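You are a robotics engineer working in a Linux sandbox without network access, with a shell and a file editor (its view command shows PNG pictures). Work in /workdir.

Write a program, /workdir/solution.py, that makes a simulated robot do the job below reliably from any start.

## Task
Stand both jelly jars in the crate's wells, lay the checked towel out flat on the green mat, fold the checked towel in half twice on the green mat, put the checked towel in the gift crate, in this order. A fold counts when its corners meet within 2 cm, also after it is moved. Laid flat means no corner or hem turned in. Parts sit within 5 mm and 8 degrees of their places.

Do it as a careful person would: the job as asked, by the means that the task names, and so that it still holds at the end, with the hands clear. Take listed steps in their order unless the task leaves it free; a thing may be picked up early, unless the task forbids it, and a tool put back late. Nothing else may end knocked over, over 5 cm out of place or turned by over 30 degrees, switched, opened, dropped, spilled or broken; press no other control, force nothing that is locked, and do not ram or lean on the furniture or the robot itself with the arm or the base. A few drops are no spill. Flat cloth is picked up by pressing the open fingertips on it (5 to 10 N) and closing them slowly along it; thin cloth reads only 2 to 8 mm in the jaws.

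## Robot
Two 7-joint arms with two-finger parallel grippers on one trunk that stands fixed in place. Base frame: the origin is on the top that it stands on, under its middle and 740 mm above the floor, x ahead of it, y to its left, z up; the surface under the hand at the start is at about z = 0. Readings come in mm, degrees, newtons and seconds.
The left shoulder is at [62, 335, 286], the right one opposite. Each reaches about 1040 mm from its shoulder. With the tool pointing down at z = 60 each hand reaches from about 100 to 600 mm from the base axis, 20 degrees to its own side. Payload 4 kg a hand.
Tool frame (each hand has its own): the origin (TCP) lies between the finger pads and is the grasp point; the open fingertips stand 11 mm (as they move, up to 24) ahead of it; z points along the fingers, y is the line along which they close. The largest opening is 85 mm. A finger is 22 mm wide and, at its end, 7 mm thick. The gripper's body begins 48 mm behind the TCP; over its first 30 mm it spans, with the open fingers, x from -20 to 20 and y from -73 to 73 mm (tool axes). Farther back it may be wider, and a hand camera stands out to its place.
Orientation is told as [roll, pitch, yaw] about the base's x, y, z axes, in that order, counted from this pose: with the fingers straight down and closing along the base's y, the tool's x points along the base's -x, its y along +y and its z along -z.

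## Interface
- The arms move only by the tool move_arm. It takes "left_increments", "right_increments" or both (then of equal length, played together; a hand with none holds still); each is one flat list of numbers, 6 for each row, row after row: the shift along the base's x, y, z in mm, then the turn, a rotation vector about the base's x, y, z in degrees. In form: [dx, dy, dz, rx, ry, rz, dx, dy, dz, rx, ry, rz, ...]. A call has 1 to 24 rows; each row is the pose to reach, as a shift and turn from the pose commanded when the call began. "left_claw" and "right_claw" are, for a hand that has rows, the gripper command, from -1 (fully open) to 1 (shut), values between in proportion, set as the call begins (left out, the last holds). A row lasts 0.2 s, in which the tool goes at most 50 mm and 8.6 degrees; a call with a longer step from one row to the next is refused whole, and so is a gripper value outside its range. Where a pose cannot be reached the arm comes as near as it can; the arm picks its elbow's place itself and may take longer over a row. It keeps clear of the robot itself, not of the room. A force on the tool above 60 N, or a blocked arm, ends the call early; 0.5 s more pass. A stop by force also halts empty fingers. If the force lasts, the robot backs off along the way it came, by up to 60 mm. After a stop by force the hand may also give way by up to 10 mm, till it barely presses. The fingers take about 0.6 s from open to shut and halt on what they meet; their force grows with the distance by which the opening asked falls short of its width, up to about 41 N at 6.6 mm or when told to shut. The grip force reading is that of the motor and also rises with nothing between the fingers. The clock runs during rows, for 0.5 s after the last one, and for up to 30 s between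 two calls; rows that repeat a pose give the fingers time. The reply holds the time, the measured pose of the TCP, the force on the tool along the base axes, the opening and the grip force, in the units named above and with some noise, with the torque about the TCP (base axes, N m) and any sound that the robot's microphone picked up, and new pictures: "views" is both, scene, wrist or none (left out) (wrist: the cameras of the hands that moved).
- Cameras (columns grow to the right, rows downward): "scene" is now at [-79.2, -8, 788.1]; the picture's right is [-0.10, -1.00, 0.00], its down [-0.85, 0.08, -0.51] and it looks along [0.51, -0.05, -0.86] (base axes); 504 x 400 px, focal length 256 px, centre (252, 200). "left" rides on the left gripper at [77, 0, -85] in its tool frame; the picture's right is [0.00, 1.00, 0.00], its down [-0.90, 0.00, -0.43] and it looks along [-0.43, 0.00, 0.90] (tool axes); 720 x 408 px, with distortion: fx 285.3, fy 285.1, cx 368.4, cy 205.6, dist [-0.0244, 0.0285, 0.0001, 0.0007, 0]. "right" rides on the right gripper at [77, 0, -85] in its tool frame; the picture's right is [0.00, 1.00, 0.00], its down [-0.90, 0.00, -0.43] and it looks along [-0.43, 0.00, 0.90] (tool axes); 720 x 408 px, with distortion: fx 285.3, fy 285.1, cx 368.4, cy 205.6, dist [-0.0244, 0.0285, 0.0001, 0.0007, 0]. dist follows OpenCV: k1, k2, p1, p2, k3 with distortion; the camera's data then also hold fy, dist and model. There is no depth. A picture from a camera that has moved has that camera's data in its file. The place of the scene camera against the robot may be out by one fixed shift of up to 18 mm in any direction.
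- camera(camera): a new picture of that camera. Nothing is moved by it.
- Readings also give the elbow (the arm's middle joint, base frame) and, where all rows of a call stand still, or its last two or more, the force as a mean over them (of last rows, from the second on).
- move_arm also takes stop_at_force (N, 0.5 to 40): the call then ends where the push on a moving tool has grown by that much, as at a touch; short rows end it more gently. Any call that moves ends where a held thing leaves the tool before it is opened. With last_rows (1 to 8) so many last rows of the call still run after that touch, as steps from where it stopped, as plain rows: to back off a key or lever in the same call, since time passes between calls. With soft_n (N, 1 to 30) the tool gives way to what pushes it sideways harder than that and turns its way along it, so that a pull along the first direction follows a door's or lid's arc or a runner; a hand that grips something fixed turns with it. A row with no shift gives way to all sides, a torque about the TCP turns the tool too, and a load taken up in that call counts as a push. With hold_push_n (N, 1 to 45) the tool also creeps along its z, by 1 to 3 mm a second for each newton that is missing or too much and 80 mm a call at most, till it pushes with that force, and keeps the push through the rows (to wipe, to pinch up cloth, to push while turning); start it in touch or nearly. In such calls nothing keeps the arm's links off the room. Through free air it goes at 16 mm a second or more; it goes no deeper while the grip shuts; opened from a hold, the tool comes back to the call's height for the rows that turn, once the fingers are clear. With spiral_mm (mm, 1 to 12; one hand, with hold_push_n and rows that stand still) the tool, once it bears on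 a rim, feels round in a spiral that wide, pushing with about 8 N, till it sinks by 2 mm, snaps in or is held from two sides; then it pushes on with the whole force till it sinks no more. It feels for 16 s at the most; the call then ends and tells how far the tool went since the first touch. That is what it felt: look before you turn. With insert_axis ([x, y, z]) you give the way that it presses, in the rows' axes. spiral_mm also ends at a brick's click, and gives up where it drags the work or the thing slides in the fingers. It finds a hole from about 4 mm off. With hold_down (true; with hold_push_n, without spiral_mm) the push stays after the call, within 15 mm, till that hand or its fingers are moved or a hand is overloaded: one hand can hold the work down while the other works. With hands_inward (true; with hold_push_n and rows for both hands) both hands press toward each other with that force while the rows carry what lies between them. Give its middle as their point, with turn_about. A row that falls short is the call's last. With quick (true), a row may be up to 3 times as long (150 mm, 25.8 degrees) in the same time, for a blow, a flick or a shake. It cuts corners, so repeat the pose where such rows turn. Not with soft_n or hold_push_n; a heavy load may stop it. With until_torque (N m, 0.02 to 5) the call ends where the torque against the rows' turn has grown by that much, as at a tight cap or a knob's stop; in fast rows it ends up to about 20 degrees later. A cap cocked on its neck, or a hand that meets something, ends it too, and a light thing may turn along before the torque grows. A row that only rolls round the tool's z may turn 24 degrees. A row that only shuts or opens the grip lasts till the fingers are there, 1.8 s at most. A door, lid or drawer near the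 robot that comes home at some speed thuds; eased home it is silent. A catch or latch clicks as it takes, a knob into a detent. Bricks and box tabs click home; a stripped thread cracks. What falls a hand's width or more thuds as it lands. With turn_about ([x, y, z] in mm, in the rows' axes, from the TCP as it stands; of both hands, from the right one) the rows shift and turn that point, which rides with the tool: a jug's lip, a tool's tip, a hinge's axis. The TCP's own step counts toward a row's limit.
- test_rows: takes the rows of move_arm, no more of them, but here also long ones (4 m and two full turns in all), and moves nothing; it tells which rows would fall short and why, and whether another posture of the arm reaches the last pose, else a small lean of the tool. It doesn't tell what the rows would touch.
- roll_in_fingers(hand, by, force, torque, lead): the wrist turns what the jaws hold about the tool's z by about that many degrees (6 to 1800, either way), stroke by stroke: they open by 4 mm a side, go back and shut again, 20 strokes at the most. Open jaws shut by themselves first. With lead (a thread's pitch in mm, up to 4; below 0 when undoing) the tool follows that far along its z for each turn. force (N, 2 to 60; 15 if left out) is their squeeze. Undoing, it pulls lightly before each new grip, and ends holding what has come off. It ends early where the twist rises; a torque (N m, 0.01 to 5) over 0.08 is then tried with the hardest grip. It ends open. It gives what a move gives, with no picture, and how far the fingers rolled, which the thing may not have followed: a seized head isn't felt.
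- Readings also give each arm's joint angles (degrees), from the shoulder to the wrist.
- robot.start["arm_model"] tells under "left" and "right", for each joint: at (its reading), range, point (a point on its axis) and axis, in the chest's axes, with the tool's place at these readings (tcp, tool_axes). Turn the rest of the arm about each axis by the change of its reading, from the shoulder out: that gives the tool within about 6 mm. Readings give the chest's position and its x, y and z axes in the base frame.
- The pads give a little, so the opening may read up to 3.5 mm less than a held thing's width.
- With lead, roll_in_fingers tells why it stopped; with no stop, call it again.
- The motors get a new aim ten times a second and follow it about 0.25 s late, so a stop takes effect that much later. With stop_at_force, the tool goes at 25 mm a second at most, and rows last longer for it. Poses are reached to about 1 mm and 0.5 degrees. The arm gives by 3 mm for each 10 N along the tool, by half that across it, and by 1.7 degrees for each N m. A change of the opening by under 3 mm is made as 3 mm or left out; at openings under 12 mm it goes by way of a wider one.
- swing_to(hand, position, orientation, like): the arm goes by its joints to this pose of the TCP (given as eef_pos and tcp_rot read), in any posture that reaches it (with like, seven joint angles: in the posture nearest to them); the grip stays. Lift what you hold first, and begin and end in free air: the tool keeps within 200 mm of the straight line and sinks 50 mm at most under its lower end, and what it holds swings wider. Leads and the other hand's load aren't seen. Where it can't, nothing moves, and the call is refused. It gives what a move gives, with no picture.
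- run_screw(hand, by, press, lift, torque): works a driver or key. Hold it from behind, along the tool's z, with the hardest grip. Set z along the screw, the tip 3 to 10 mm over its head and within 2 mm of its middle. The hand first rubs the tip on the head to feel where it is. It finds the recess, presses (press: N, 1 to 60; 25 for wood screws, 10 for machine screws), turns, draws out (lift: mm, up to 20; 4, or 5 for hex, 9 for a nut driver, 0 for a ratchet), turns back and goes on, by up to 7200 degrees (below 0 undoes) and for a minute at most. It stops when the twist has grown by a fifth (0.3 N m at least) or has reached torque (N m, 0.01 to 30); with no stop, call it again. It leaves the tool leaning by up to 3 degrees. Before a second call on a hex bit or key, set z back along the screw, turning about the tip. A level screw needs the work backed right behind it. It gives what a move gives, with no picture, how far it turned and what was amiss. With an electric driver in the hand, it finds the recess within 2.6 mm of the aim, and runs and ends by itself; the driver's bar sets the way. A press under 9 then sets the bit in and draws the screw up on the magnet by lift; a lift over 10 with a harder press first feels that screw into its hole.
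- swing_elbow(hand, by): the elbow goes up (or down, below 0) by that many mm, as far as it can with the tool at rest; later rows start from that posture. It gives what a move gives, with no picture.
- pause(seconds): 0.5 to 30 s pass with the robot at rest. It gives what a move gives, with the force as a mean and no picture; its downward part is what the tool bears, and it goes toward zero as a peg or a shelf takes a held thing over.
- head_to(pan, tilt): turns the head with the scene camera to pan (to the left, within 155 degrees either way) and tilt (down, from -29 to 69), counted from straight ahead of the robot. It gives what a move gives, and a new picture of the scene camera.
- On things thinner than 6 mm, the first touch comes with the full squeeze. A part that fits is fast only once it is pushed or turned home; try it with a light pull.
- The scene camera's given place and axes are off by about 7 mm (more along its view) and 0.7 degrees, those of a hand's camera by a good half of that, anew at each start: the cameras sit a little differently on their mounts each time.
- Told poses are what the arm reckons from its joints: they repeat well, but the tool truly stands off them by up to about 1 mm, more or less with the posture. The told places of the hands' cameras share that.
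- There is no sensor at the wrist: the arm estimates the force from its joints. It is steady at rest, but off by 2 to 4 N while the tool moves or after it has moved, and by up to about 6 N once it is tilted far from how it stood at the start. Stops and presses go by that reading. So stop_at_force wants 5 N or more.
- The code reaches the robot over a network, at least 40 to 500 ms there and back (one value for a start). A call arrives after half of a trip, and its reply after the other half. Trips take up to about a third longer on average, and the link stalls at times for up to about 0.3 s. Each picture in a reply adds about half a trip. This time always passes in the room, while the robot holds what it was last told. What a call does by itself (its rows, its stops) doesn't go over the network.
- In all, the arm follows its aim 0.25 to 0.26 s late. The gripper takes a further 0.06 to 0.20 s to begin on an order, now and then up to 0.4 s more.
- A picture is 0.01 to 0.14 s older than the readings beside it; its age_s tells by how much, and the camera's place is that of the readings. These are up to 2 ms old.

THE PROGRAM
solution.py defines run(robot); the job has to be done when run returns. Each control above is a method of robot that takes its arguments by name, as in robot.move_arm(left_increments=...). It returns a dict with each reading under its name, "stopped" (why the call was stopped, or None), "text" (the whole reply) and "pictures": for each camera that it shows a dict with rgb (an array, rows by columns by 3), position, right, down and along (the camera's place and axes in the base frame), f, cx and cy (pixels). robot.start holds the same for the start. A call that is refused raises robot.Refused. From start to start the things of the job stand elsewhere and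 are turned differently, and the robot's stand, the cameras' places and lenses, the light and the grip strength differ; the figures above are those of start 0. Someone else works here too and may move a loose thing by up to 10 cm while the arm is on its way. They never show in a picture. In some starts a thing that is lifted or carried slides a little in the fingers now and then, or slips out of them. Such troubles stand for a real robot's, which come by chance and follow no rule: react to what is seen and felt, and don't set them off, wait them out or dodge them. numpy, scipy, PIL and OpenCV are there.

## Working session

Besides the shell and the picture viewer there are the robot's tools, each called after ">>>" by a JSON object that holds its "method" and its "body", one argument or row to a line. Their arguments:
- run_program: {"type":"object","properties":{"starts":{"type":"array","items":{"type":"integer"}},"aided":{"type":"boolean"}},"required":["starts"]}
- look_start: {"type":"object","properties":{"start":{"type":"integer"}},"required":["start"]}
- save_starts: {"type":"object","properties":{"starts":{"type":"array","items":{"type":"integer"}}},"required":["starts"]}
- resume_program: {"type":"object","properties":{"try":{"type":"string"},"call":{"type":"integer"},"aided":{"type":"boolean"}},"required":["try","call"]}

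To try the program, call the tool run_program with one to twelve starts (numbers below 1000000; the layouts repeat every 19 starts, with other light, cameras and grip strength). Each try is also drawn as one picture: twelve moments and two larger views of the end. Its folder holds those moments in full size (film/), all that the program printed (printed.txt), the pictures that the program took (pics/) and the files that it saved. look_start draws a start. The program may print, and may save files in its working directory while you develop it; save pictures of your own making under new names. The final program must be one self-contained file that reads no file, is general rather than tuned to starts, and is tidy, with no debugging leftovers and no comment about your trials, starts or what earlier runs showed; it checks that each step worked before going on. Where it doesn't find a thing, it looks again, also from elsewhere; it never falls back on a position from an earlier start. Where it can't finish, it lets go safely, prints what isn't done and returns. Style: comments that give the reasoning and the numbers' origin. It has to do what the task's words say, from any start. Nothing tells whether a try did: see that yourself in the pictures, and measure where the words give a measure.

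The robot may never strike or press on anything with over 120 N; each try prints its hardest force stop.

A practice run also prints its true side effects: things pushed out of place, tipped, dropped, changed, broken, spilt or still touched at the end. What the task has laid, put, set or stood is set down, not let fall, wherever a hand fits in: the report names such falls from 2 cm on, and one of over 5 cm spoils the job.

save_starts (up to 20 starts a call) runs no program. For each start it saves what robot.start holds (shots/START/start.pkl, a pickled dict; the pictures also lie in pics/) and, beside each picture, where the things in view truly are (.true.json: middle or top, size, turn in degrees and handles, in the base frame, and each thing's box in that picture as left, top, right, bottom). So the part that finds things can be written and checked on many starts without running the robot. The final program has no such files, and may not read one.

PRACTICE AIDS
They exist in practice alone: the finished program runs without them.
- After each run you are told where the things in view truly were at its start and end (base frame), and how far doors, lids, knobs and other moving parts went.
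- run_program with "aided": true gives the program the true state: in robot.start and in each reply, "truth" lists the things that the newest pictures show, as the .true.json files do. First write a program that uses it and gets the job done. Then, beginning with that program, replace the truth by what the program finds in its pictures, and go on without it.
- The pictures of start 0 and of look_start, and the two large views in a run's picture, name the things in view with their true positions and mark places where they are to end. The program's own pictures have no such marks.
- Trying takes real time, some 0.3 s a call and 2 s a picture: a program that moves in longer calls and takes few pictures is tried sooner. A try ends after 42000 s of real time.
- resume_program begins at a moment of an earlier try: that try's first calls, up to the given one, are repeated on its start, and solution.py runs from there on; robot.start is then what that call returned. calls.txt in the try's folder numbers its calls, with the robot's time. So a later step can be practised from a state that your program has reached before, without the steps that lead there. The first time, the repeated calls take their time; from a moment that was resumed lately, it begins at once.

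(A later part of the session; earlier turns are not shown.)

```bash
cd /workdir; cat src/50_jars.py
```

```text
# ---------------------------------------------------------------- the jars

def round_fallen(xy, z, yaw, lean):
    """The pose that has the axis of a lying jar 15 mm up the pads, at this place."""
    pose = hand_pose(xy, z, yaw, lean)
    pose[:3] += 15 * tool_frame(pose)[1][:, 2]
    return pose


class Jars:
    """Stands the jars in the wells with the left hand."""

    def __init__(self, bench):
        self.bench, self.arms = bench, bench.arms

    def take_stock(self):
        """The numbers of the wells that have no jar in them, and the places of the
        loose jars that stand and of those that lie."""
        bench = self.bench
        first = bench.look_at_crate()
        wells = placed(bench.crate, WELLS)
        seated = find_lids(first, JAR_HEIGHT + CRATE_FLOOR)
        # A jar has 3 mm of play in its well; one that stands on the rim seems far further off.
        empty = [i for i, well in enumerate(wells) if all(dist(well, lid) > 7 for lid in seated)]
        filled = np.delete(wells, empty, 0)
        loose, fallen = [], []
        for view in itertools.chain([first], bench.search("left") if empty else []):
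            loose += [lid for lid in find_lids(view, JAR_HEIGHT)
                      if all(dist(lid, known) > 30 for known in [*filled, *loose])]
            if len(loose) >= len(empty):
                return empty, loose, []
            fallen += [pose[:2] for pose in find_fallen(view)]
        # Seen from the side, a standing jar shows its jelly too.
        return empty, loose, [place for place in fallen if all(dist(place, lid) > 40 for lid in [*filled, *loose])]

    def stand_both(self):
        for _ in range(10):
            empty, loose, fallen = self.take_stock()
            if not empty:
                return
            if not loose + fallen:
                break
            wells = placed(self.bench.crate, WELLS)
            jar = min(loose or fallen, key=lambda place: dist(place, wells[empty[0]]))
            others = [place for place in loose if place is not jar] + list(np.delete(wells, empty, 0))
            try:
                if loose:
                    self.pick(jar, others + fallen)
                    self.seat(empty[0], others + fallen)
                else:
                    self.stand_up(self.pick_fallen(jar), others)
            except Setback as setback:
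                print("Trying a jar again:", setback)
                self.set_down()
            self.let_go()
        raise Setback("a jar is not in its well")

    def grasp_pose(self, jar, others):
        """The hand faces the shoulder unless that brings a finger close to another jar."""
        facing = 180 + bearing(jar - SHOULDERS["left"][:2])
        options = []
        for yaw in (facing + np.array([0, -30, 30, -60, 60, -90, 90])).clip(40, 250):
            pose = level_pose("left", jar, JAR_GRASP, yaw)
            fingers = jar + np.outer([-55, 55], left_of(heading(yaw)))
            room = min([dist(fingers, other).min() for other in others] + [JAR_RADIUS + 35])
            if pose is not None:
                # It is the pads, not the leaning fingers' tips, that go round the jar's axis.
                pose[:2] += jar - tool_frame(pose)[0][:2]
                options.append((np.hypot(*pose[4:]) / 4 - room, len(options), pose))
        if not options:
            raise Setback("a jar is out of reach")
        return min(options)[2]

    def pick(self, jar, others):
        """Come down over the jar by stages and look at each, as it may have been moved."""
        arms = self.arms
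        # The open tips stand 12 mm short of the shut ones, so at `close` they are 16 mm over the lid.
        high, near, close = 260, 160, JAR_HEIGHT + 4
        height, dazzled = near, False
        for _ in range(9):
            pose = shifted(self.grasp_pose(jar, others), z=height)
            arms.move({"left": [pose]} if height == close else arms.over({"left": pose}),
                      {"left": OPEN}, rest=1, views="wrist")
            lids = [lid for lid in find_lids(self.bench.view("left"), JAR_HEIGHT) if dist(lid, jar) < 125
                    and all(dist(lid, other) > 25 for other in others)]
            if not lids:
                if height == high:
                    break
                # From close by, glare can hide the lid; the next look tells if it is still there.
                height, dazzled = (near, True) if height == close else (high, dazzled)
                continue
            lid = min(lids, key=lambda place: dist(place, jar))
            moved, jar = dist(lid, jar), lid
            if moved < 8 and (height == close or dazzled):
                return self.grasp(self.grasp_pose(jar, others))
            height = close if moved < 25 else near
        raise Setback("the jar is not where it was seen")

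    def grasp(self, pose):
        self.arms.move({"left": [shifted(pose, z=JAR_HEIGHT + 2)]})
        if not self.arms.move({"left": [pose]}, stop_at_force=12):
            raise Setback("the fingers met something on the way down")
        self.shut()

    def shut(self):
        self.arms.move({"left": []}, {"left": 0}, rest=3)
        self.check_grip()

    def holds(self):
        """The jaws read a little under the jar's width, and less round its lid."""
        return -7 < self.arms.width("left") - 2 * JAR_RADIUS < 3

    def check_grip(self):
        if not self.holds():
            raise Setback("the jar is not between the fingers")

    def clearance(self, start, end, others):
        """How high a jar is carried: over the crate's walls, or over a jar that is in the way."""
        crowded = any(dist(np.linspace(start, end, 40), other).min() < 85 for other in others)
        return (JAR_HEIGHT + CRATE_FLOOR if crowded else CRATE.height) + JAR_SLIDE

    def seat(self, number, others):
        arms, bench = self.arms, self.bench
        start, width = arms.pose("left"), arms.width("left")
        well = placed(bench.crate, WELLS[number])
        clearance = self.clearance(start[:2], well, others)

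        def above(place, z):
            # The lean is kept, in the hand's own frame, so that the jar stays upright.
            turn = 180 + bench.crate[2] - start[3]
            pivot = np.array([0, 0, turn])
            grip = placed(pivot, start[:2] - tool_frame(start)[0][:2])
            return hand_pose(place + grip, start[2] + z, start[3] + turn, placed(pivot, start[4:]))

        arms.move({"left": [shifted(start, z=start[2] + clearance)]}, step=30)
        self.check_grip()
        arms.move({"left": [above(well, clearance)]}, step=25)
        # The jaws centre the jar across the well, but along the fingers it may sit askew.
        for nudge in (0, -3.5, 3.5):
            self.check_grip()
            aim = well + nudge * heading(bench.crate[2])
            arms.move({"left": [above(aim, CRATE.height + JAR_SLIDE)]}, rest=1)
            arms.move({"left": [above(aim, CRATE_FLOOR - 8)]}, step=8, stop_at_force=8)
            # The jar is narrower at the top, so the jaws tell when it has slid down in them.
            slid = arms.width("left") < width - 1.5
            if arms.pose("left")[2] - start[2] < CRATE.height - (3 if slid else 17):
                return
            arms.move({"left": [above(aim, CRATE.height + JAR_SLIDE)]})
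        arms.move({"left": [above(well, clearance), shifted(start, z=start[2] + clearance)]}, step=25)
        raise Setback("the jar does not go into its well")

    def look_at_fallen(self, place):
        """The pose of a lying jar as seen from right above, once it has stopped rolling."""
        for _ in range(5):
            view = self.bench.look({"left": camera_pose(place, 300, 90, 10)})["left"]
            poses = [pose for pose in find_fallen(view) if dist(pose[:2], place) < 125]
            if not poses:
                break
            pose = min(poses, key=lambda pose: dist(pose[:2], place))
            if dist(pose[:2], place) < 4:
                return pose
            place = pose[:2]
        raise Setback("the jar does not lie where it was seen")

    def pick_fallen(self, place):
        """Take a lying jar from above. Returns by how much its lid's bearing differs from the hand's yaw."""
        arms, jar = self.arms, self.look_at_fallen(place)
        yaw = min(wrapped(jar[2] + np.array([0, 180]), 130), key=lambda yaw: abs(yaw - 130))
        point, across = placed(jar, (FALLEN_GRASP - JELLY_MIDDLE, 0)), left_of(heading(yaw))
        lean = 1.2 * leaned_into_reach("left", hand_pose(point, 0, yaw))[4:]
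        pose = round_fallen(point, JAR_RADIUS, yaw, lean)
        # Jaws that are only a little wider than the jar cannot get round a crate wall with it.
        arms.move(arms.over({"left": shifted(pose, z=2 * JAR_RADIUS + 12)}), {"left": 2 * JAR_RADIUS + 8})
        for _ in range(3):
            arms.move({"left": [pose]}, step=10, stop_at_force=10)
            here = arms.pose("left")
            if here[2] < pose[2] + 5:
                self.shut()
                return wrapped(jar[2] - yaw)
            # A finger stands on what the jar has rolled against, and on its way off that
            # thing it rolls the jar clear. There is free table 80 mm from the crate's walls.
            pose = shifted(pose, min(20 * across, -20 * across,
                                     key=lambda step: abs(self.bench.off_walls(point + step) - 80)))
            arms.move({"left": [shifted(here, z=here[2] + 6), shifted(pose, z=here[2] + 6)]}, step=6)
        raise Setback("the fingers cannot get round the jar")

    def stand_up(self, lid_from_yaw, others):
        """Lay the jar on the empty mat, grip it anew with the hand leaning over its lid,
        and lean as far the other way. Across the line from the shoulder the arm can do both."""
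        arms, start = self.arms, self.arms.pose("left")
        spot = placed(self.bench.mat, (120, 160))
        lid = bearing(spot - SHOULDERS["left"][:2]) + 90
        yaw = wrapped(lid - lid_from_yaw, 130)
        floor = MAT.height + JAR_RADIUS
        lying = round_fallen(spot, floor - 5, yaw, start[4:] @ heading(start[3]) * heading(yaw))
        high = start[2] + self.clearance(start[:2], spot, others)
        arms.move({"left": [shifted(start, z=high), shifted(lying, z=high), shifted(lying, z=lying[2] + 25)]}, step=25)
        self.check_grip()
        arms.move({"left": [lying]}, step=8, stop_at_force=8)
        arms.move({"left": []}, {"left": 72}, rest=2)
        over_lid = 45 * heading(lid)
        arms.move({"left": [round_fallen(spot, floor, yaw, lean) for lean in np.linspace(lying[4:], over_lid, 6)]})
        self.shut()
        # The jar's bottom rim swings 57 mm from the grip.
        swing = [round_fallen(spot, MAT.height + 68, yaw, part * over_lid) for part in np.linspace(1, -1, 12)]
        arms.move({"left": swing}, step=15)
        self.check_grip()
        standing = round_fallen(spot, MAT.height + FALLEN_GRASP - 10, yaw, -over_lid)
        arms.move({"left": [standing]}, step=8, stop_at_force=8)

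    def set_down(self):
        """Lower a jar that is still held until it bears on whatever is below it."""
        if self.holds():
            self.arms.try_move({"left": [shifted(self.arms.pose("left"), z=5)]}, step=8, stop_at_force=8)

    def let_go(self):
        arms = self.arms
        arms.try_move({"left": []}, {"left": 78}, rest=2)
        arms.try_move({"left": [shifted(arms.pose("left"), z=TRAVEL)]})
```

```bash
cd /workdir; cat src/10_view.py
```

```text
# ---------------------------------------------------------------- geometry and pictures

def unit(v):
    v = np.asarray(v, float)
    return v / (np.linalg.norm(v, axis=-1, keepdims=True) + 1e-12)


def heading(degrees):
    return np.array([np.cos(np.radians(degrees)), np.sin(np.radians(degrees))])


def bearing(v):
    return np.degrees(np.arctan2(v[1], v[0]))


def left_of(v):
    return np.asarray(v)[..., ::-1] * [-1, 1]


def dist(a, b):
    return np.linalg.norm(np.subtract(a, b), axis=-1)


def at_height(xy, z):
    xy = np.asarray(xy, float)
    return np.concatenate([xy, np.broadcast_to(z, xy.shape[:-1])[..., None]], -1)


def placed(pose, local):
    """Table points from points in the frame of a thing at pose (x, y, turn)."""
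    along = heading(pose[2])
    return pose[:2] + np.asarray(local, float) @ [along, left_of(along)]


def local_to(pose, xy):
    along = heading(pose[2])
    return (np.asarray(xy, float) - pose[:2]) @ np.array([along, left_of(along)]).T


def wrapped(degrees, middle=0):
    return (degrees - middle + 180) % 360 - 180 + middle


def disc(radius):
    return cv2.getStructuringElement(cv2.MORPH_ELLIPSE, (2 * int(radius) + 1,) * 2)


def blur(image, sigma):
    return cv2.GaussianBlur(np.asarray(image, np.float32), (0, 0), sigma)


class View:
    """A picture and its camera. Colours are compared as logarithms of channel
    ratios, which shadows and exposure leave alone."""

    def __init__(self, picture, camera, mount=np.zeros(6)):
        self.camera = camera
        self.told_place = np.array(picture["position"], float)
        self.told_axes = np.array([picture[k] for k in ("right", "down", "along")], float)
        self.focal = np.array([picture["f"], picture.get("fy", picture["f"])])
        self.centre = np.array([picture["cx"], picture["cy"]])
        self.lens = list(picture.get("dist", [0.0] * 5))
        self.rgb = np.asarray(picture["rgb"], np.float32)
        self.clear = np.ones(self.rgb.shape[:2], np.float32)
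        if camera != "scene":
            cv2.fillPoly(self.clear, [FINGERS_IN_PICTURE], 0.0)
        self.set_mount(mount)

    def set_mount(self, mount):
        """Correct the told pose by a shift (mm) and turn (degrees) in camera axes."""
        self.place = self.told_place + mount[:3] @ self.told_axes
        self.axes = Rotation.from_rotvec(mount[3:], degrees=True).as_matrix() @ self.told_axes

    def pixels(self, points):
        ray = (points - self.place) @ self.axes.T
        x, y = np.moveaxis(ray[..., :2] / np.maximum(ray[..., 2:], 1.0), -1, 0)
        k1, k2, p1, p2, k3 = self.lens
        r = np.minimum(x * x + y * y, 4.0)
        radial = 1 + r * (k1 + r * (k2 + r * k3))
        return self.centre + self.focal * np.stack(
            [x * radial + 2 * p1 * x * y + p2 * (r + 2 * x * x),
             y * radial + 2 * p2 * x * y + p1 * (r + 2 * y * y)], -1)

    def sample(self, points):
        """The colours at a 2-D array of base points, and which of them are in sight."""
        uv = self.pixels(points).astype(np.float32)
        rgb = cv2.remap(self.rgb, uv, None, cv2.INTER_LINEAR, borderMode=cv2.BORDER_REPLICATE)
        return rgb, cv2.remap(self.clear, uv, None, cv2.INTER_LINEAR) > 0.99


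def log_ratio(rgb, over, under):
    # The offset keeps the grain of dark pixels from looking like colour.
    return np.log((rgb[..., over] + 6) / (rgb[..., under] + 6))


def share(rgb, mix):
    """A mix of the channels relative to the brightness."""
    return rgb @ np.float32(mix) / (rgb.mean(-1) + 6)


class Plan:
    """A view redrawn as seen from straight above on the plane at height z;
    columns run along x and rows along y."""

    def __init__(self, view, low, high, z, step):
        self.low, self.step = np.array(low, float), step
        xs, ys = (np.arange(a, b, step) for a, b in zip(low, high))
        self.xy = np.stack(np.meshgrid(xs, ys), -1)
        self.rgb, self.seen = view.sample(at_height(self.xy, z))

    def read(self, image, xy):
        index = (np.asarray(xy) - self.low) / self.step
        flat = ndimage.map_coordinates(np.asarray(image, np.float32),
                                       index.reshape(-1, 2).T[::-1], order=1)
        return flat.reshape(index.shape[:-1])

    def inside(self, pose, size):
        return (np.abs(local_to(pose, self.xy)) < np.asarray(size) / 2).all(-1)


# ---------------------------------------------------------------- mat, crate and jars

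def find_box(view, kind):
    """The rough pose of the mat or the crate: a patch of its size and colour
    with another colour all round it. None if there is none in the picture."""
    plan = Plan(view, *WORK_AREA, kind.height / 2, 5.0)
    tone = share(plan.rgb, kind.mix)
    vote = np.where(plan.seen, np.clip(tone / kind.contrast - 1, -1, 1), 0)
    reach = np.arange(-70, 71) * plan.step
    grid = np.stack(np.meshgrid(reach, reach), -1)
    best, pose = 0.8, None
    for turn in range(-45, 46, 5):
        out = np.abs(grid @ np.array([heading(turn), left_of(heading(turn))]).T) - kind.size / 2
        patch, border = out.max(-1) < 0, np.abs(out.max(-1) - 20) < 12
        score = cv2.filter2D(vote, -1, patch / patch.sum() - border / border.sum(),
                             borderType=cv2.BORDER_CONSTANT)
        if score.max() > best:
            best, pose = score.max(), np.r_[plan.xy.reshape(-1, 2)[score.argmax()], turn]
    return pose


def box_outline(kind):
    """Points along a box's upper outer edge in its own frame, and their outward normals."""
    points, normals = [], []
    for normal in np.array([[1.0, 0], [0, 1], [-1, 0], [0, -1]]):
        half = np.abs(left_of(normal)) @ kind.size / 2 - 12
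        run = np.arange(-half, half, 8.0)[:, None]
        points += list(normal * kind.size / 2 + run * left_of(normal))
        normals += [normal] * len(run)
    return np.array(points), np.array(normals)


def find_steps(view, mix, points, outward, z, reach, least):
    """How far along `outward` from each point a mix of the channels drops most
    steeply, and whether it drops there by the share `least` of the brightness."""
    offsets = np.arange(-reach - 4, reach + 4.1, 0.5)
    rgb, seen = view.sample(at_height(points[:, None] + offsets[:, None] * outward[:, None], z))
    level = ndimage.gaussian_filter1d(rgb @ np.float32(mix), 2, axis=1)
    drop = level[:, :-10] - level[:, 10:]
    # The centre of the slope, unlike its peak, stays put in a grainy picture.
    slope = np.maximum(-np.gradient(level, axis=1), 0) ** 2
    slope *= np.abs(np.arange(len(offsets)) - 5 - drop.argmax(1)[:, None]) <= 6
    good = seen.all(1) & (drop.max(1) > least * rgb.mean((1, 2)))
    return slope @ offsets / (slope.sum(1) + 1e-9), good


def fit_boxes(views, boxes, mounts=None):
    """Refine the poses in `boxes` (kind: pose) on their outlines in the views and,
    if `mounts` is given, the hand cameras' mounting errors with them: seen from
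    opposite sides, a mounting error shifts an outline in opposite directions.
    Returns for each box how many points fit to a pixel, in the direction that has fewer."""
    kinds, cameras = list(boxes), list(mounts or {})

    def unpack(x):
        for i, kind in enumerate(kinds):
            boxes[kind] = x[3 * i:3 * i + 3].copy()
        for camera, mount in zip(cameras, x[3 * len(kinds):].reshape(-1, 6)):
            mounts[camera] = mount.copy()
        for view in views:
            if view.camera in cameras:
                view.set_mount(mounts[view.camera])

    def misfits(x):
        unpack(x)
        return [((view.pixels(at_height(placed(boxes[kind], local), z)) - found) * across).sum(-1)
                for view, kind, local, z, found, across in edges]

    def residuals(x):
        # The cameras are told to within about 4 mm and 0.4 degrees.
        prior = x[3 * len(kinds):].reshape(-1, 6) / [3, 3, 5, 0.4, 0.4, 0.4]
        misfit = np.concatenate(misfits(x))
        return np.r_[misfit / (1 + (misfit / slack) ** 2) ** 0.35, prior.ravel()]

    x = np.concatenate([boxes[k] for k in kinds] + [mounts[c] for c in cameras])
    for reach, slack in ((22, 4.0), (8, 1.0), (4, 0.5)):
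        edges = []
        for view, kind in itertools.product(views, kinds):
            local, normals = box_outline(kind)
            points = placed(boxes[kind], local)
            outward = placed(boxes[kind], normals) - boxes[kind][:2]
            # Where the camera sees a wall from outside, the outline is that wall's foot.
            z = kind.height * (((view.place[:2] - points) * outward).sum(1) < 0)
            shift, good = find_steps(view, kind.mix, points, outward, z[:, None], reach, kind.contrast)
            found = points + shift[:, None] * outward
            uv = view.pixels(at_height(found, z))
            across = left_of(unit(view.pixels(at_height(found + left_of(outward), z)) - uv))
            edges.append((view, kind, local[good], z[good], uv[good], across[good]))
        if sum(len(edge[2]) for edge in edges) < 20:
            return dict.fromkeys(kinds, 0)
        x = least_squares(residuals, x, x_scale="jac", max_nfev=15).x
    fitting = {kind: np.zeros(2) for kind in kinds}
    for (_, kind, local, *_), misfit in zip(edges, misfits(x)):
        fitting[kind] += (np.abs(local[np.abs(misfit) < 1]) == kind.size / 2).sum(0)
    return {kind: counts.min() for kind, counts in fitting.items()}


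def find_lids(view, z):
    """The centres of the jar lids at height z: a white label in a gold ring. Glare
    can bleach the ring, and there the white ends at the lid's edge instead."""
    plan = Plan(view, *WORK_AREA, z, 2.0)
    blue = np.log(plan.rgb[..., 2] + 6)
    x, y = np.meshgrid(*[np.arange(-15, 16) * plan.step] * 2)
    radius, sector = np.hypot(x, y), (np.arctan2(y, x) / np.pi * 4) // 1 % 8
    # Blue drops from the label outward in each of eight sectors, at the ring or beyond it.
    drops = []
    for k in range(8):
        bands = [(sector == k) & (np.abs(radius - middle) < 2.2)
                 for middle in (LABEL_RADIUS - 3, LABEL_RADIUS + 2.5, LID_RADIUS + 2)]
        label, ring, beyond = (cv2.filter2D(blue, -1, band / band.sum()) for band in bands)
        drops.append(label - np.minimum(ring, beyond))
    score = np.min(drops, 0) * cv2.erode(plan.seen.astype(np.uint8), disc(13))
    # Only where the middle is white.
    score *= blur(np.abs(share(plan.rgb, (1, 0, -1))), 4) < 0.4
    spokes = heading(np.arange(0, 360, 7.5)).T
    nudges = np.stack(np.meshgrid(*[np.arange(-6, 6.1, 0.25)] * 2), -1).reshape(-1, 1, 2)
    lids = []
    for centre in plan.xy[(score > 0.15) & (score == cv2.dilate(score, disc(15)))]:
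        strength = plan.read(score, centre)
        for _ in range(2):
            start = centre + (LABEL_RADIUS + 2) * spokes
            shift, good = find_steps(view, (-0.2, 0, 1), start, spokes, z, 5, 0.1)
            radii = dist(start + shift[:, None] * spokes, centre + nudges)
            off = np.minimum(np.abs(radii - LABEL_RADIUS), np.abs(radii - LID_RADIUS + 0.7) + 0.2)
            best = (np.minimum(off, 1.5) ** 2 * good).sum(1).argmin()
            centre = centre + nudges[best, 0]
        roundness = (good & (radii[best] > LABEL_RADIUS - 1.2) & (radii[best] < LID_RADIUS + 1)).mean()
        # A patch of light on wood or paper can be fairly round or stand out well, but not both.
        if roundness + min(strength, 0.5) > 1.15 and all(dist(centre, lid) > 30 for lid in lids):
            lids.append(centre)
    return lids


def find_fallen(view):
    """The poses of jars that lie on their sides: the middle of a patch of jelly, which is
    bluer than any other red here, and the bearing of that side of it which has the gold lid."""
    plan = Plan(view, *WORK_AREA, JAR_RADIUS + 8, 1.5)
    jelly = ((blur(share(plan.rgb, (0.5, -2, 1.5)), 1) > 0.4) & plan.seen).astype(np.uint8)
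    # Closing bridges the streaks of glare on the glass.
    jelly = cv2.morphologyEx(cv2.morphologyEx(jelly, cv2.MORPH_OPEN, disc(1)), cv2.MORPH_CLOSE, disc(4))
    gold = share(plan.rgb, (0, 1, -1))
    band = np.stack(np.meshgrid(np.arange(-2, 3), np.arange(-16, 17, 2)), -1)
    poses = []
    for contour in cv2.findContours(jelly, cv2.RETR_EXTERNAL, cv2.CHAIN_APPROX_NONE)[0]:
        middle, size, turn = cv2.minAreaRect(np.float32(plan.low + contour * plan.step))
        if min(size) > 38 and max(size) < 100:
            ways = [np.r_[middle, turn + quarter] for quarter in range(0, 360, 90)]
            # Wood is golden too, but only the lid lies beyond a dark neck.
            profiles = [[plan.read(gold, placed(way, band + (out, 0))).mean() for out in range(28, 62, 2)]
                        for way in ways]
            rises = (profiles - np.minimum.accumulate(profiles, 1)).max(1)
            poses.append(ways[rises.argmax()])
    return poses
```

```bash
cd /workdir; cat src/60_cloth.py
```

```text
# ---------------------------------------------------------------- handling the towel

class Grip:
    """A pinch: the fingers come down `opening` apart round `centre`, in line with
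    `inward`. The outer finger does the travelling, so that the rest of the towel
    stays as it lies, and the pinch ends where the inner finger came down."""

    def __init__(self, centre, inward, opening, slide=None):
        self.centre, self.inward, self.opening = centre, unit(inward), opening
        self.slide = opening / 2 if slide is None else slide
        self.point = centre + self.inward * self.slide

    def yaws(self, hand, turn=0):
        """The yaws that close along this grip and leave the wrist room to turn."""
        yaws = wrapped(bearing(self.inward) + np.array([-90, 90]), 130 * SIDE[hand])
        return [yaw for yaw in yaws
                if all(-12 <= angle * SIDE[hand] <= 285 for angle in (yaw, yaw + turn))]


def tip_grip(tip, other):
    """A corner is pinched across the hem that runs to the other hand, with the outer finger
    just on that hem and a finger's width from the other one. A mere fold is pinched well inside."""
    if tip.quality < 0.3:
        return Grip(tip.point + 34 * tip.inward, tip.inward, 48, 0)
    along, across = sorted(tip.hems, key=lambda hem: -hem @ (other.point - tip.point))
    return Grip(tip.point + max(tip.gap - 5, 0) * tip.inward + 18 * along + 35 * across, across, 50)


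def touching(pose, by=0.0):
    """The pose with the fingers' lower edge `by` mm over the mat."""
    return shifted(pose, z=MAT.height + by + 11 * np.sin(np.radians(np.hypot(*pose[4:]))))


def near_hem(mat):
    """Where the near hem is to lie along the mat: far enough out for the right hand
    to work beside its own arm's foot, near enough for the far hem to be on the mat."""
    return max(-125.0, 118 - mat[0])


class Lay:
    """The plan for lifting the towel by two tips and laying it out.

    It is laid further out than its place on the mat, where both hands can get
    at any part of it, and from where it can be slid home."""

    def __init__(self, bench, towel, tips):
        self.mat = bench.mat
        left, right = tips["left"], tips["right"]
        self.grips = {"left": tip_grip(left, right), "right": tip_grip(right, left)}
        chord = self.grips["right"].point - self.grips["left"].point
        self.span = np.linalg.norm(chord)
        self.turn = wrapped(self.mat[2] - 90 - bearing(chord))
        self.inset = np.mean([abs((self.grips[h].point - tips[h].point) @ left_of(unit(chord)))
                              for h in HANDS])
        length = dist(left.point, right.point)
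        corners = [p.quality > 0.3 and p.hem_towards(q) is not None for p, q in ((left, right), (right, left))]
        self.drop = TOWEL_SHORT if length > TOWEL_SHORT + 35 else TOWEL_LONG
        side = TOWEL_LONG + TOWEL_SHORT - self.drop
        whole = all(corners) and length > TOWEL_SHORT - 35
        self.widest = min(self.span + side - length + 20 if whole else TOWEL_LONG, TOWEL_LONG)
        self.leftmost = 200 if corners[0] else 165
        # Laid with the body trailing on the side where it lay, the held hem ends
        # the same way up as it was pinched, and unfolds when the fingers open.
        middle = (left.point + right.point) / 2
        ahead = (towel.plan.xy[towel.mask].mean(0) - middle) @ left_of(chord) > 0
        hemmed = any(corners) or towel.hem_between(left.point, right.point) > 0.4 * length
        self.way = -1 if ahead and hemmed else 1
        self.finishing = whole and self.drop == TOWEL_SHORT and self.way > 0

    def options(self):
        """Pairs of pinch poses, the least awkward first."""
        options = []
        if abs(self.turn) > 115:  # the arms would have to cross
            return options
        for yaws in itertools.product(*(self.grips[hand].yaws(hand, self.turn) for hand in HANDS)):
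            poses = {hand: level_pose(hand, self.grips[hand].centre, 0, yaw)
                     for hand, yaw in zip(HANDS, yaws)}
            self.yaws = {hand: yaw + self.turn for hand, yaw in zip(HANDS, yaws)}
            ends = self.ends(self.span + 20)
            every = [*poses.values(), *ends.values()]
            if any(pose is None for pose in every):
                continue
            if min(map(gap_between, (poses, self.pinched(poses), self.held(0, 0, self.span)))) > 10:
                cost = sum(np.hypot(*pose[4:]) + 0.1 * abs(abs(pose[3]) - 120) for pose in every)
                options.append((cost + 0.5 * abs(self.turn), poses))
        return options

    def pinched(self, poses):
        return {hand: shifted(pose, self.grips[hand].point - pose[:2]) for hand, pose in poses.items()}

    def held(self, x, z, span, middle=None):
        """The hands' poses with the towel held across the mat, x from its middle."""
        if middle is None:
            middle = FOLD_MIDDLE if self.drop == TOWEL_SHORT else max(self.leftmost - span / 2, FOLD_MIDDLE)
        return {hand: hand_pose(placed(self.mat, (x, middle + SIDE[hand] * span / 2)), z, self.yaws[hand])
                for hand in HANDS}

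    def near(self):
        """Where along the mat the near edge is to come to lie."""
        return (300 if self.drop == TOWEL_SHORT else 255) - self.mat[0]

    def stations(self):
        """Where along the mat the hands set out and where they end. They go further
        than the towel is long, so that its lower end is dragged straight."""
        if self.way < 0:
            return min(self.near() + self.drop + 100, 690 - self.mat[0]), self.near() + self.inset
        return 175 - self.mat[0], self.near() + self.drop - self.inset

    def hanging(self):
        return self.drop - self.inset + 35

    def lifting(self, poses):
        """Up, then over to the start, turning as one rigid pair."""
        goal = self.held(self.stations()[0], self.hanging(), self.span, FOLD_MIDDLE)
        start, end = (np.mean([pair[hand][:2] for hand in HANDS], 0) for pair in (poses, goal))
        paths = {}
        for hand, pose in poses.items():
            paths[hand] = [shifted(pose, z=60)]
            for part in (0.25, 0.5, 0.75, 1):
                pivot = np.r_[start + part * (end - start), part * self.turn]
                paths[hand].append(hand_pose(
                    placed(pivot, pose[:2] - start), 60 + np.sin(part * np.pi / 2) * (goal[hand][2] - 60),
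                    pose[3] + part * self.turn, pose[4:] * (1 - part)))
        return paths

    def ends(self, span):
        return {hand: level_pose(hand, pose[:2], 0, pose[3])
                for hand, pose in self.held(self.stations()[1], 0, span).items()}

    def laying(self, span):
        """A shallow first leg sweeps the bottom hem back as it lands, then 45 degrees
        down lay the cloth without slack."""
        start, end = self.stations()
        paths = {}
        for hand, last in self.ends(span).items():
            if last is None:
                last = leaned_into_reach(hand, self.held(end, 0, span)[hand])
            legs = ((start, self.hanging()), (start + 0.3 * (end - start), self.hanging() - 75),
                    (end - self.way * 25, 32))
            paths[hand] = [self.held(x, z, span)[hand] for x, z in legs]
            paths[hand][-1][4:] = last[4:]
            paths[hand] += [shifted(touching(last, 20), self.way * 6 * heading(self.mat[2])),
                            touching(last, 5)]
        return paths


class Cloth:
    """Spreads, folds and stows the towel."""

    def __init__(self, bench):
        self.bench, self.arms = bench, bench.arms
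        self.tried = []

    def holds(self, hands):
        return all(self.arms.width(hand) > 1 for hand in hands)

    def pinch(self, grips, poses):
        """Press the open fingertips on the cloth, close them, and lift a little."""
        arms = self.arms
        arms.move(arms.over({hand: shifted(pose, z=70) for hand, pose in poses.items()}),
                  {hand: grip.opening for hand, grip in grips.items()})
        missing = list(grips)
        for deeper in (0, 7):
            arms.move({hand: [shifted(touching(poses[hand], 5), deeper * grips[hand].inward)]
                       for hand in missing}, {hand: grips[hand].opening for hand in missing}, step=35)
            arms.press(missing, PRESS)
            arms.move({hand: [shifted(arms.pose(hand), grips[hand].slide * grips[hand].inward)]
                       for hand in missing}, step=10, hold_push_n=PRESS)
            arms.move(dict.fromkeys(missing, []), dict.fromkeys(missing, 0), rest=3, hold_push_n=PRESS)
            for _ in missing:
                # The call ends early if the cloth slips from one of the hands.
                if arms.try_move({hand: [shifted(arms.pose(hand), z=28)] for hand in missing}, step=15):
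                    break
            missing = [hand for hand in grips if not self.holds([hand])]
            if not missing:
                return
        raise Setback("the fingers shut on nothing")

    def smooth_out(self, grips, turn):
        """Undo a pinch the way it was made: press down and open along the cloth."""
        arms = self.arms
        arms.move(dict.fromkeys(grips, []), rest=3, hold_push_n=PRESS - 2)
        arms.move({hand: [shifted(arms.pose(hand), placed(np.array([0, 0, turn]), -grip.slide * grip.inward))]
                   for hand, grip in grips.items()},
                  {hand: grip.opening + 6 for hand, grip in grips.items()}, step=10, rest=2,
                  hold_push_n=PRESS - 2)
        arms.move({hand: [shifted(arms.pose(hand), z=60)] for hand in grips}, step=30)

    def choose_lay(self, towel, anew):
        """The most promising lay that the arms can follow, and the poses for its pinches. A
        lay leaves the held side across the mat, so to begin `anew` is to take a side along it."""
        options = []
        pairs = [(score, a, b) for score, a, b in ranked_pairs(towel) if not any(
            dist(np.sort([a.point, b.point], 0), failed).max() < 25 for failed in self.tried)]
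        if anew:
            pairs = [(score, a, b) for score, a, b in pairs
                     if abs(unit(b.point - a.point) @ heading(self.bench.mat[2])) > 0.8] or pairs
        for score, a, b in pairs[:16]:
            for pair in ((a, b), (b, a)):
                lay = Lay(self.bench, towel, dict(zip(HANDS, pair)))
                options += [(0.6 * cost - score - 300 * lay.finishing, lay, poses, pair)
                            for cost, poses in lay.options() if all(map(self.bench.has_room, poses.values()))]
        for _, lay, poses, (a, b) in sorted(options, key=lambda option: option[0])[:30]:
            lay.yaws = {hand: pose[3] + lay.turn for hand, pose in poses.items()}
            if self.arms.can_follow(joined(self.arms.over(poses), lay.lifting(lay.pinched(poses)),
                                           lay.laying(lay.span + 20))):
                self.tried.append(np.sort([a.point, b.point], 0))
                return lay, poses
        return None, None

    def lay_out(self, towel, anew):
        """Lift the towel by the best two tips, pull it taut and lay it out. Returns
        points round the place where it should now lie."""
        arms = self.arms
        lay, poses = self.choose_lay(towel, anew)
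        if lay is None:
            return self.drag_to_mat(towel)
        self.pinch(lay.grips, poses)
        now = {hand: arms.pose(hand) for hand in HANDS}
        lay.span = dist(now["left"][:2], now["right"][:2])
        arms.move(lay.lifting(now))
        apart = unit(arms.pose("left")[:2] - arms.pose("right")[:2]) * max(lay.widest - lay.span, 4) / 2
        arms.move({hand: [shifted(arms.pose(hand), SIDE[hand] * apart)] for hand in HANDS},
                  step=5, stop_at_force=TAUT)
        if not self.holds(HANDS):
            raise Setback("the towel slipped from the fingers")
        span = max(dist(arms.pose("left")[:2], arms.pose("right")[:2]) - 5, lay.span)
        if span > TOWEL_SHORT + 20:
            lay.drop = min(lay.drop, TOWEL_SHORT)
        arms.move(lay.laying(span), step=35)
        self.smooth_out(lay.grips, lay.turn)
        self.tried.clear()
        sides = (-250, 260) if span > 300 else (-100 - span / 2, 260)
        return placed(lay.mat, [(lay.near() + x, y) for x in (-35, lay.drop + 20) for y in sides])

    def drag_to_mat(self, towel):
        """Where two hands cannot get at the towel, one draws it out over the mat."""
        arms, bench = self.arms, self.bench
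        middle = towel.line.mean(0)
        for tip in sorted(towel.tips(), key=lambda tip: -dist(tip.point, middle) - 300 * tip.quality):
            grip = Grip(tip.point + 34 * tip.inward, tip.inward, 48, 0)
            if any(dist(tip.point, failed).max() < 25 for failed in self.tried):
                continue
            for hand in HANDS[::-1]:
                for yaw in grip.yaws(hand):
                    pose = level_pose(hand, grip.centre, 0, yaw)
                    if pose is None or not bench.has_room(pose):
                        continue
                    if arms.can_follow(joined(arms.over({hand: pose}), self.trailing(hand, pose))):
                        self.tried.append(np.array([tip.point] * 2))
                        self.pinch({hand: grip}, {hand: pose})
                        return self.trail(hand)
        self.tried.clear()
        raise Setback("no part of the towel is in reach")

    def trailing(self, hand, pose):
        """The way of one hand that lays the towel down in a line along the middle of the mat."""
        y = self.bench.mat[1] + 60
        return {hand: [shifted(pose, z=max(pose[2], 300)), hand_pose((260, y), 420, pose[3]),
                       hand_pose((640, y), 30, pose[3])]}

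    def trail(self, hand):
        arms = self.arms
        other, = set(HANDS) - {hand}
        arms.move(arms.over({other: self.bench.parked(other)}))
        arms.move(self.trailing(hand, arms.pose(hand)), step=35)
        arms.move({hand: []}, {hand: 45}, rest=2)
        return [(x, self.bench.mat[1] + y) for x in (200, 680) for y in (-120, 240)]

    def clear_bay(self):
        """Take the towel back out of the crate, if that is where it lies."""
        arms, bench = self.arms, self.bench
        if bench.look_in_bay().area == 0:
            bench.park()
            return None
        grip = Grip(placed(bench.crate, BAY_MIDDLE), heading(bench.crate[2]), 48, 0)
        self.pinch({"right": grip}, level_pair({"right": grip.centre}, 0, {"right": bench.crate[2] - 90}))
        arms.move({"right": [shifted(arms.pose("right"), z=TOWEL_LONG)]}, step=35)
        arms.move({"right": [hand_pose((420, bench.mat[1] + 60), TOWEL_LONG, -90)]}, step=35)
        return self.trail("right")

    def can_slide(self, towel):
        """Whether the towel is all but flat, with a good long hem facing the robot and room to go."""
        right, _, _, left = local_to(self.bench.mat, towel.quad())
        good = [tip for tip in towel.tips() if tip.quality > 0.7]
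        return (towel.area > 0.86 * TOWEL_LONG * TOWEL_SHORT and abs(dist(left, right) - TOWEL_LONG) < 20
                and abs(bearing(left - right) - 90) < 15 and abs(left[1] + right[1]) / 2 < 70
                and near_hem(self.bench.mat) + 60 < min(left[0], right[0]) and max(left[0], right[0]) < 130
                and all(any(dist(tip.point, corner) < 15 for tip in good) for corner in towel.quad()[[0, 3]]))

    def slide_home(self, towel):
        """A pinch leaves the hem that it held tucked under. Fingertips pressed on the opposite hem
        slide the towel to its place, which rolls the tuck out, and they leave no mark themselves."""
        arms, mat = self.arms, self.bench.mat
        right, _, _, left = towel.quad()
        start = np.r_[(left + right) / 2, bearing(left - right) - 90]
        goal = np.r_[placed(mat, (near_hem(mat), FOLD_MIDDLE)), mat[2]]
        spots = {hand: (30, SIDE[hand] * (dist(left, right) / 2 - 38)) for hand in HANDS}
        ends = level_pair({hand: placed(goal, (30, SIDE[hand] * (TOWEL_LONG / 2 - 33))) for hand in HANDS}, 0,
                          {hand: 40 * SIDE[hand] for hand in HANDS})
        poses = {hand: hand_pose(placed(start, spots[hand]), 0, end[3], end[4:]) for hand, end in ends.items()}
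        arms.move(arms.over({hand: shifted(pose, z=70) for hand, pose in poses.items()}), dict.fromkeys(HANDS, 20))
        arms.move({hand: [touching(pose, 5)] for hand, pose in poses.items()}, step=35)
        # What a hand reads before it touches is missing from its press. It gives 0.3 mm a newton.
        deeper = {hand: 0.5 + 0.3 * np.clip(arms.force(hand), 0, 5) for hand in HANDS}
        arms.press(HANDS, PRESS + 1)
        # The hands part a little, first of all: a slack hem catches on the mat and rolls under.
        taut = {hand: shifted(poses[hand], placed(start, (30, SIDE[hand] * (TOWEL_LONG / 2 - 36))) - poses[hand][:2])
                for hand in HANDS}
        arms.move({hand: [shifted(pose, z=arms.pose(hand)[2] - deeper[hand]) for pose in (taut[hand], end)]
                   for hand, end in ends.items()}, step=10)
        arms.try_move({hand: [shifted(arms.pose(hand), z=60)] for hand in HANDS}, step=30)
        return placed(goal, [(x, y) for x in (-30, TOWEL_SHORT + 25) for y in (-250, 250)])

    def lies_flat(self, towel):
        """The limits leave room for the rounding of a corner in the picture, but not for a turned-in hem."""
        sides, corner = towel.misfit((TOWEL_SHORT, TOWEL_LONG))
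        on_mat = (np.abs(local_to(self.bench.mat, towel.quad())) < MAT.size / 2 + 2).all()
        if sides > 12 or corner > 12.5 or not on_mat or towel.hemmed() < 0.95:
            return False
        # A ripple takes the checks along with the corner; a turned-in corner falls short of them.
        gaps = [dist(towel.line, towel.top_corner(k, towel.first_stripes(k))).min() for k in range(4)]
        return max(gaps) < 11.5

    def spread(self, expected):
        """Lay the towel out until it is flat on the mat. A fold that runs straight down
        from the hands can survive any number of lays, so without progress another side is taken."""
        best, idle = 0, 0
        while True:
            towel = self.bench.look_at_towel(expected)
            if self.lies_flat(towel):
                return towel
            if self.arms.time_left() < 0:
                raise Setback("the towel does not lie flat")
            best, idle = (towel.area, 0) if towel.area > 1.03 * best else (best, idle + 1)
            try:
                if self.can_slide(towel):
                    expected = self.slide_home(towel)
                else:
                    anew = idle >= 3
                    best = 0 if anew else best
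                    expected = self.lay_out(towel, anew)
            except Setback as setback:
                print("Trying the towel again:", setback)
                expected, best = self.let_go() or towel.line, 0

    def let_go(self):
        """Lay down whatever cloth is held, away from the table's edges, open, and rise."""
        arms, expected = self.arms, None
        poses = {hand: arms.pose(hand) for hand in HANDS if 1 < arms.width(hand) < 15}
        try:
            if len(poses) == 1 and min(pose[2] for pose in poses.values()) > 60:
                expected = self.trail(*poses)
            elif poses and min(pose[2] for pose in poses.values()) > 60:
                arms.move(joined(carried(poses, np.array([520, self.bench.mat[1] + FOLD_MIDDLE]), 0, 30)), step=35)
        except Setback as setback:
            print("Letting go here:", setback)
        if poses:
            arms.try_move(dict.fromkeys(poses, []), dict.fromkeys(poses, 45), rest=2)
        arms.try_move({hand: [shifted(arms.pose(hand), z=max(arms.pose(hand)[2], TRAVEL))] for hand in HANDS})
        self.bench.park()
        return expected
```

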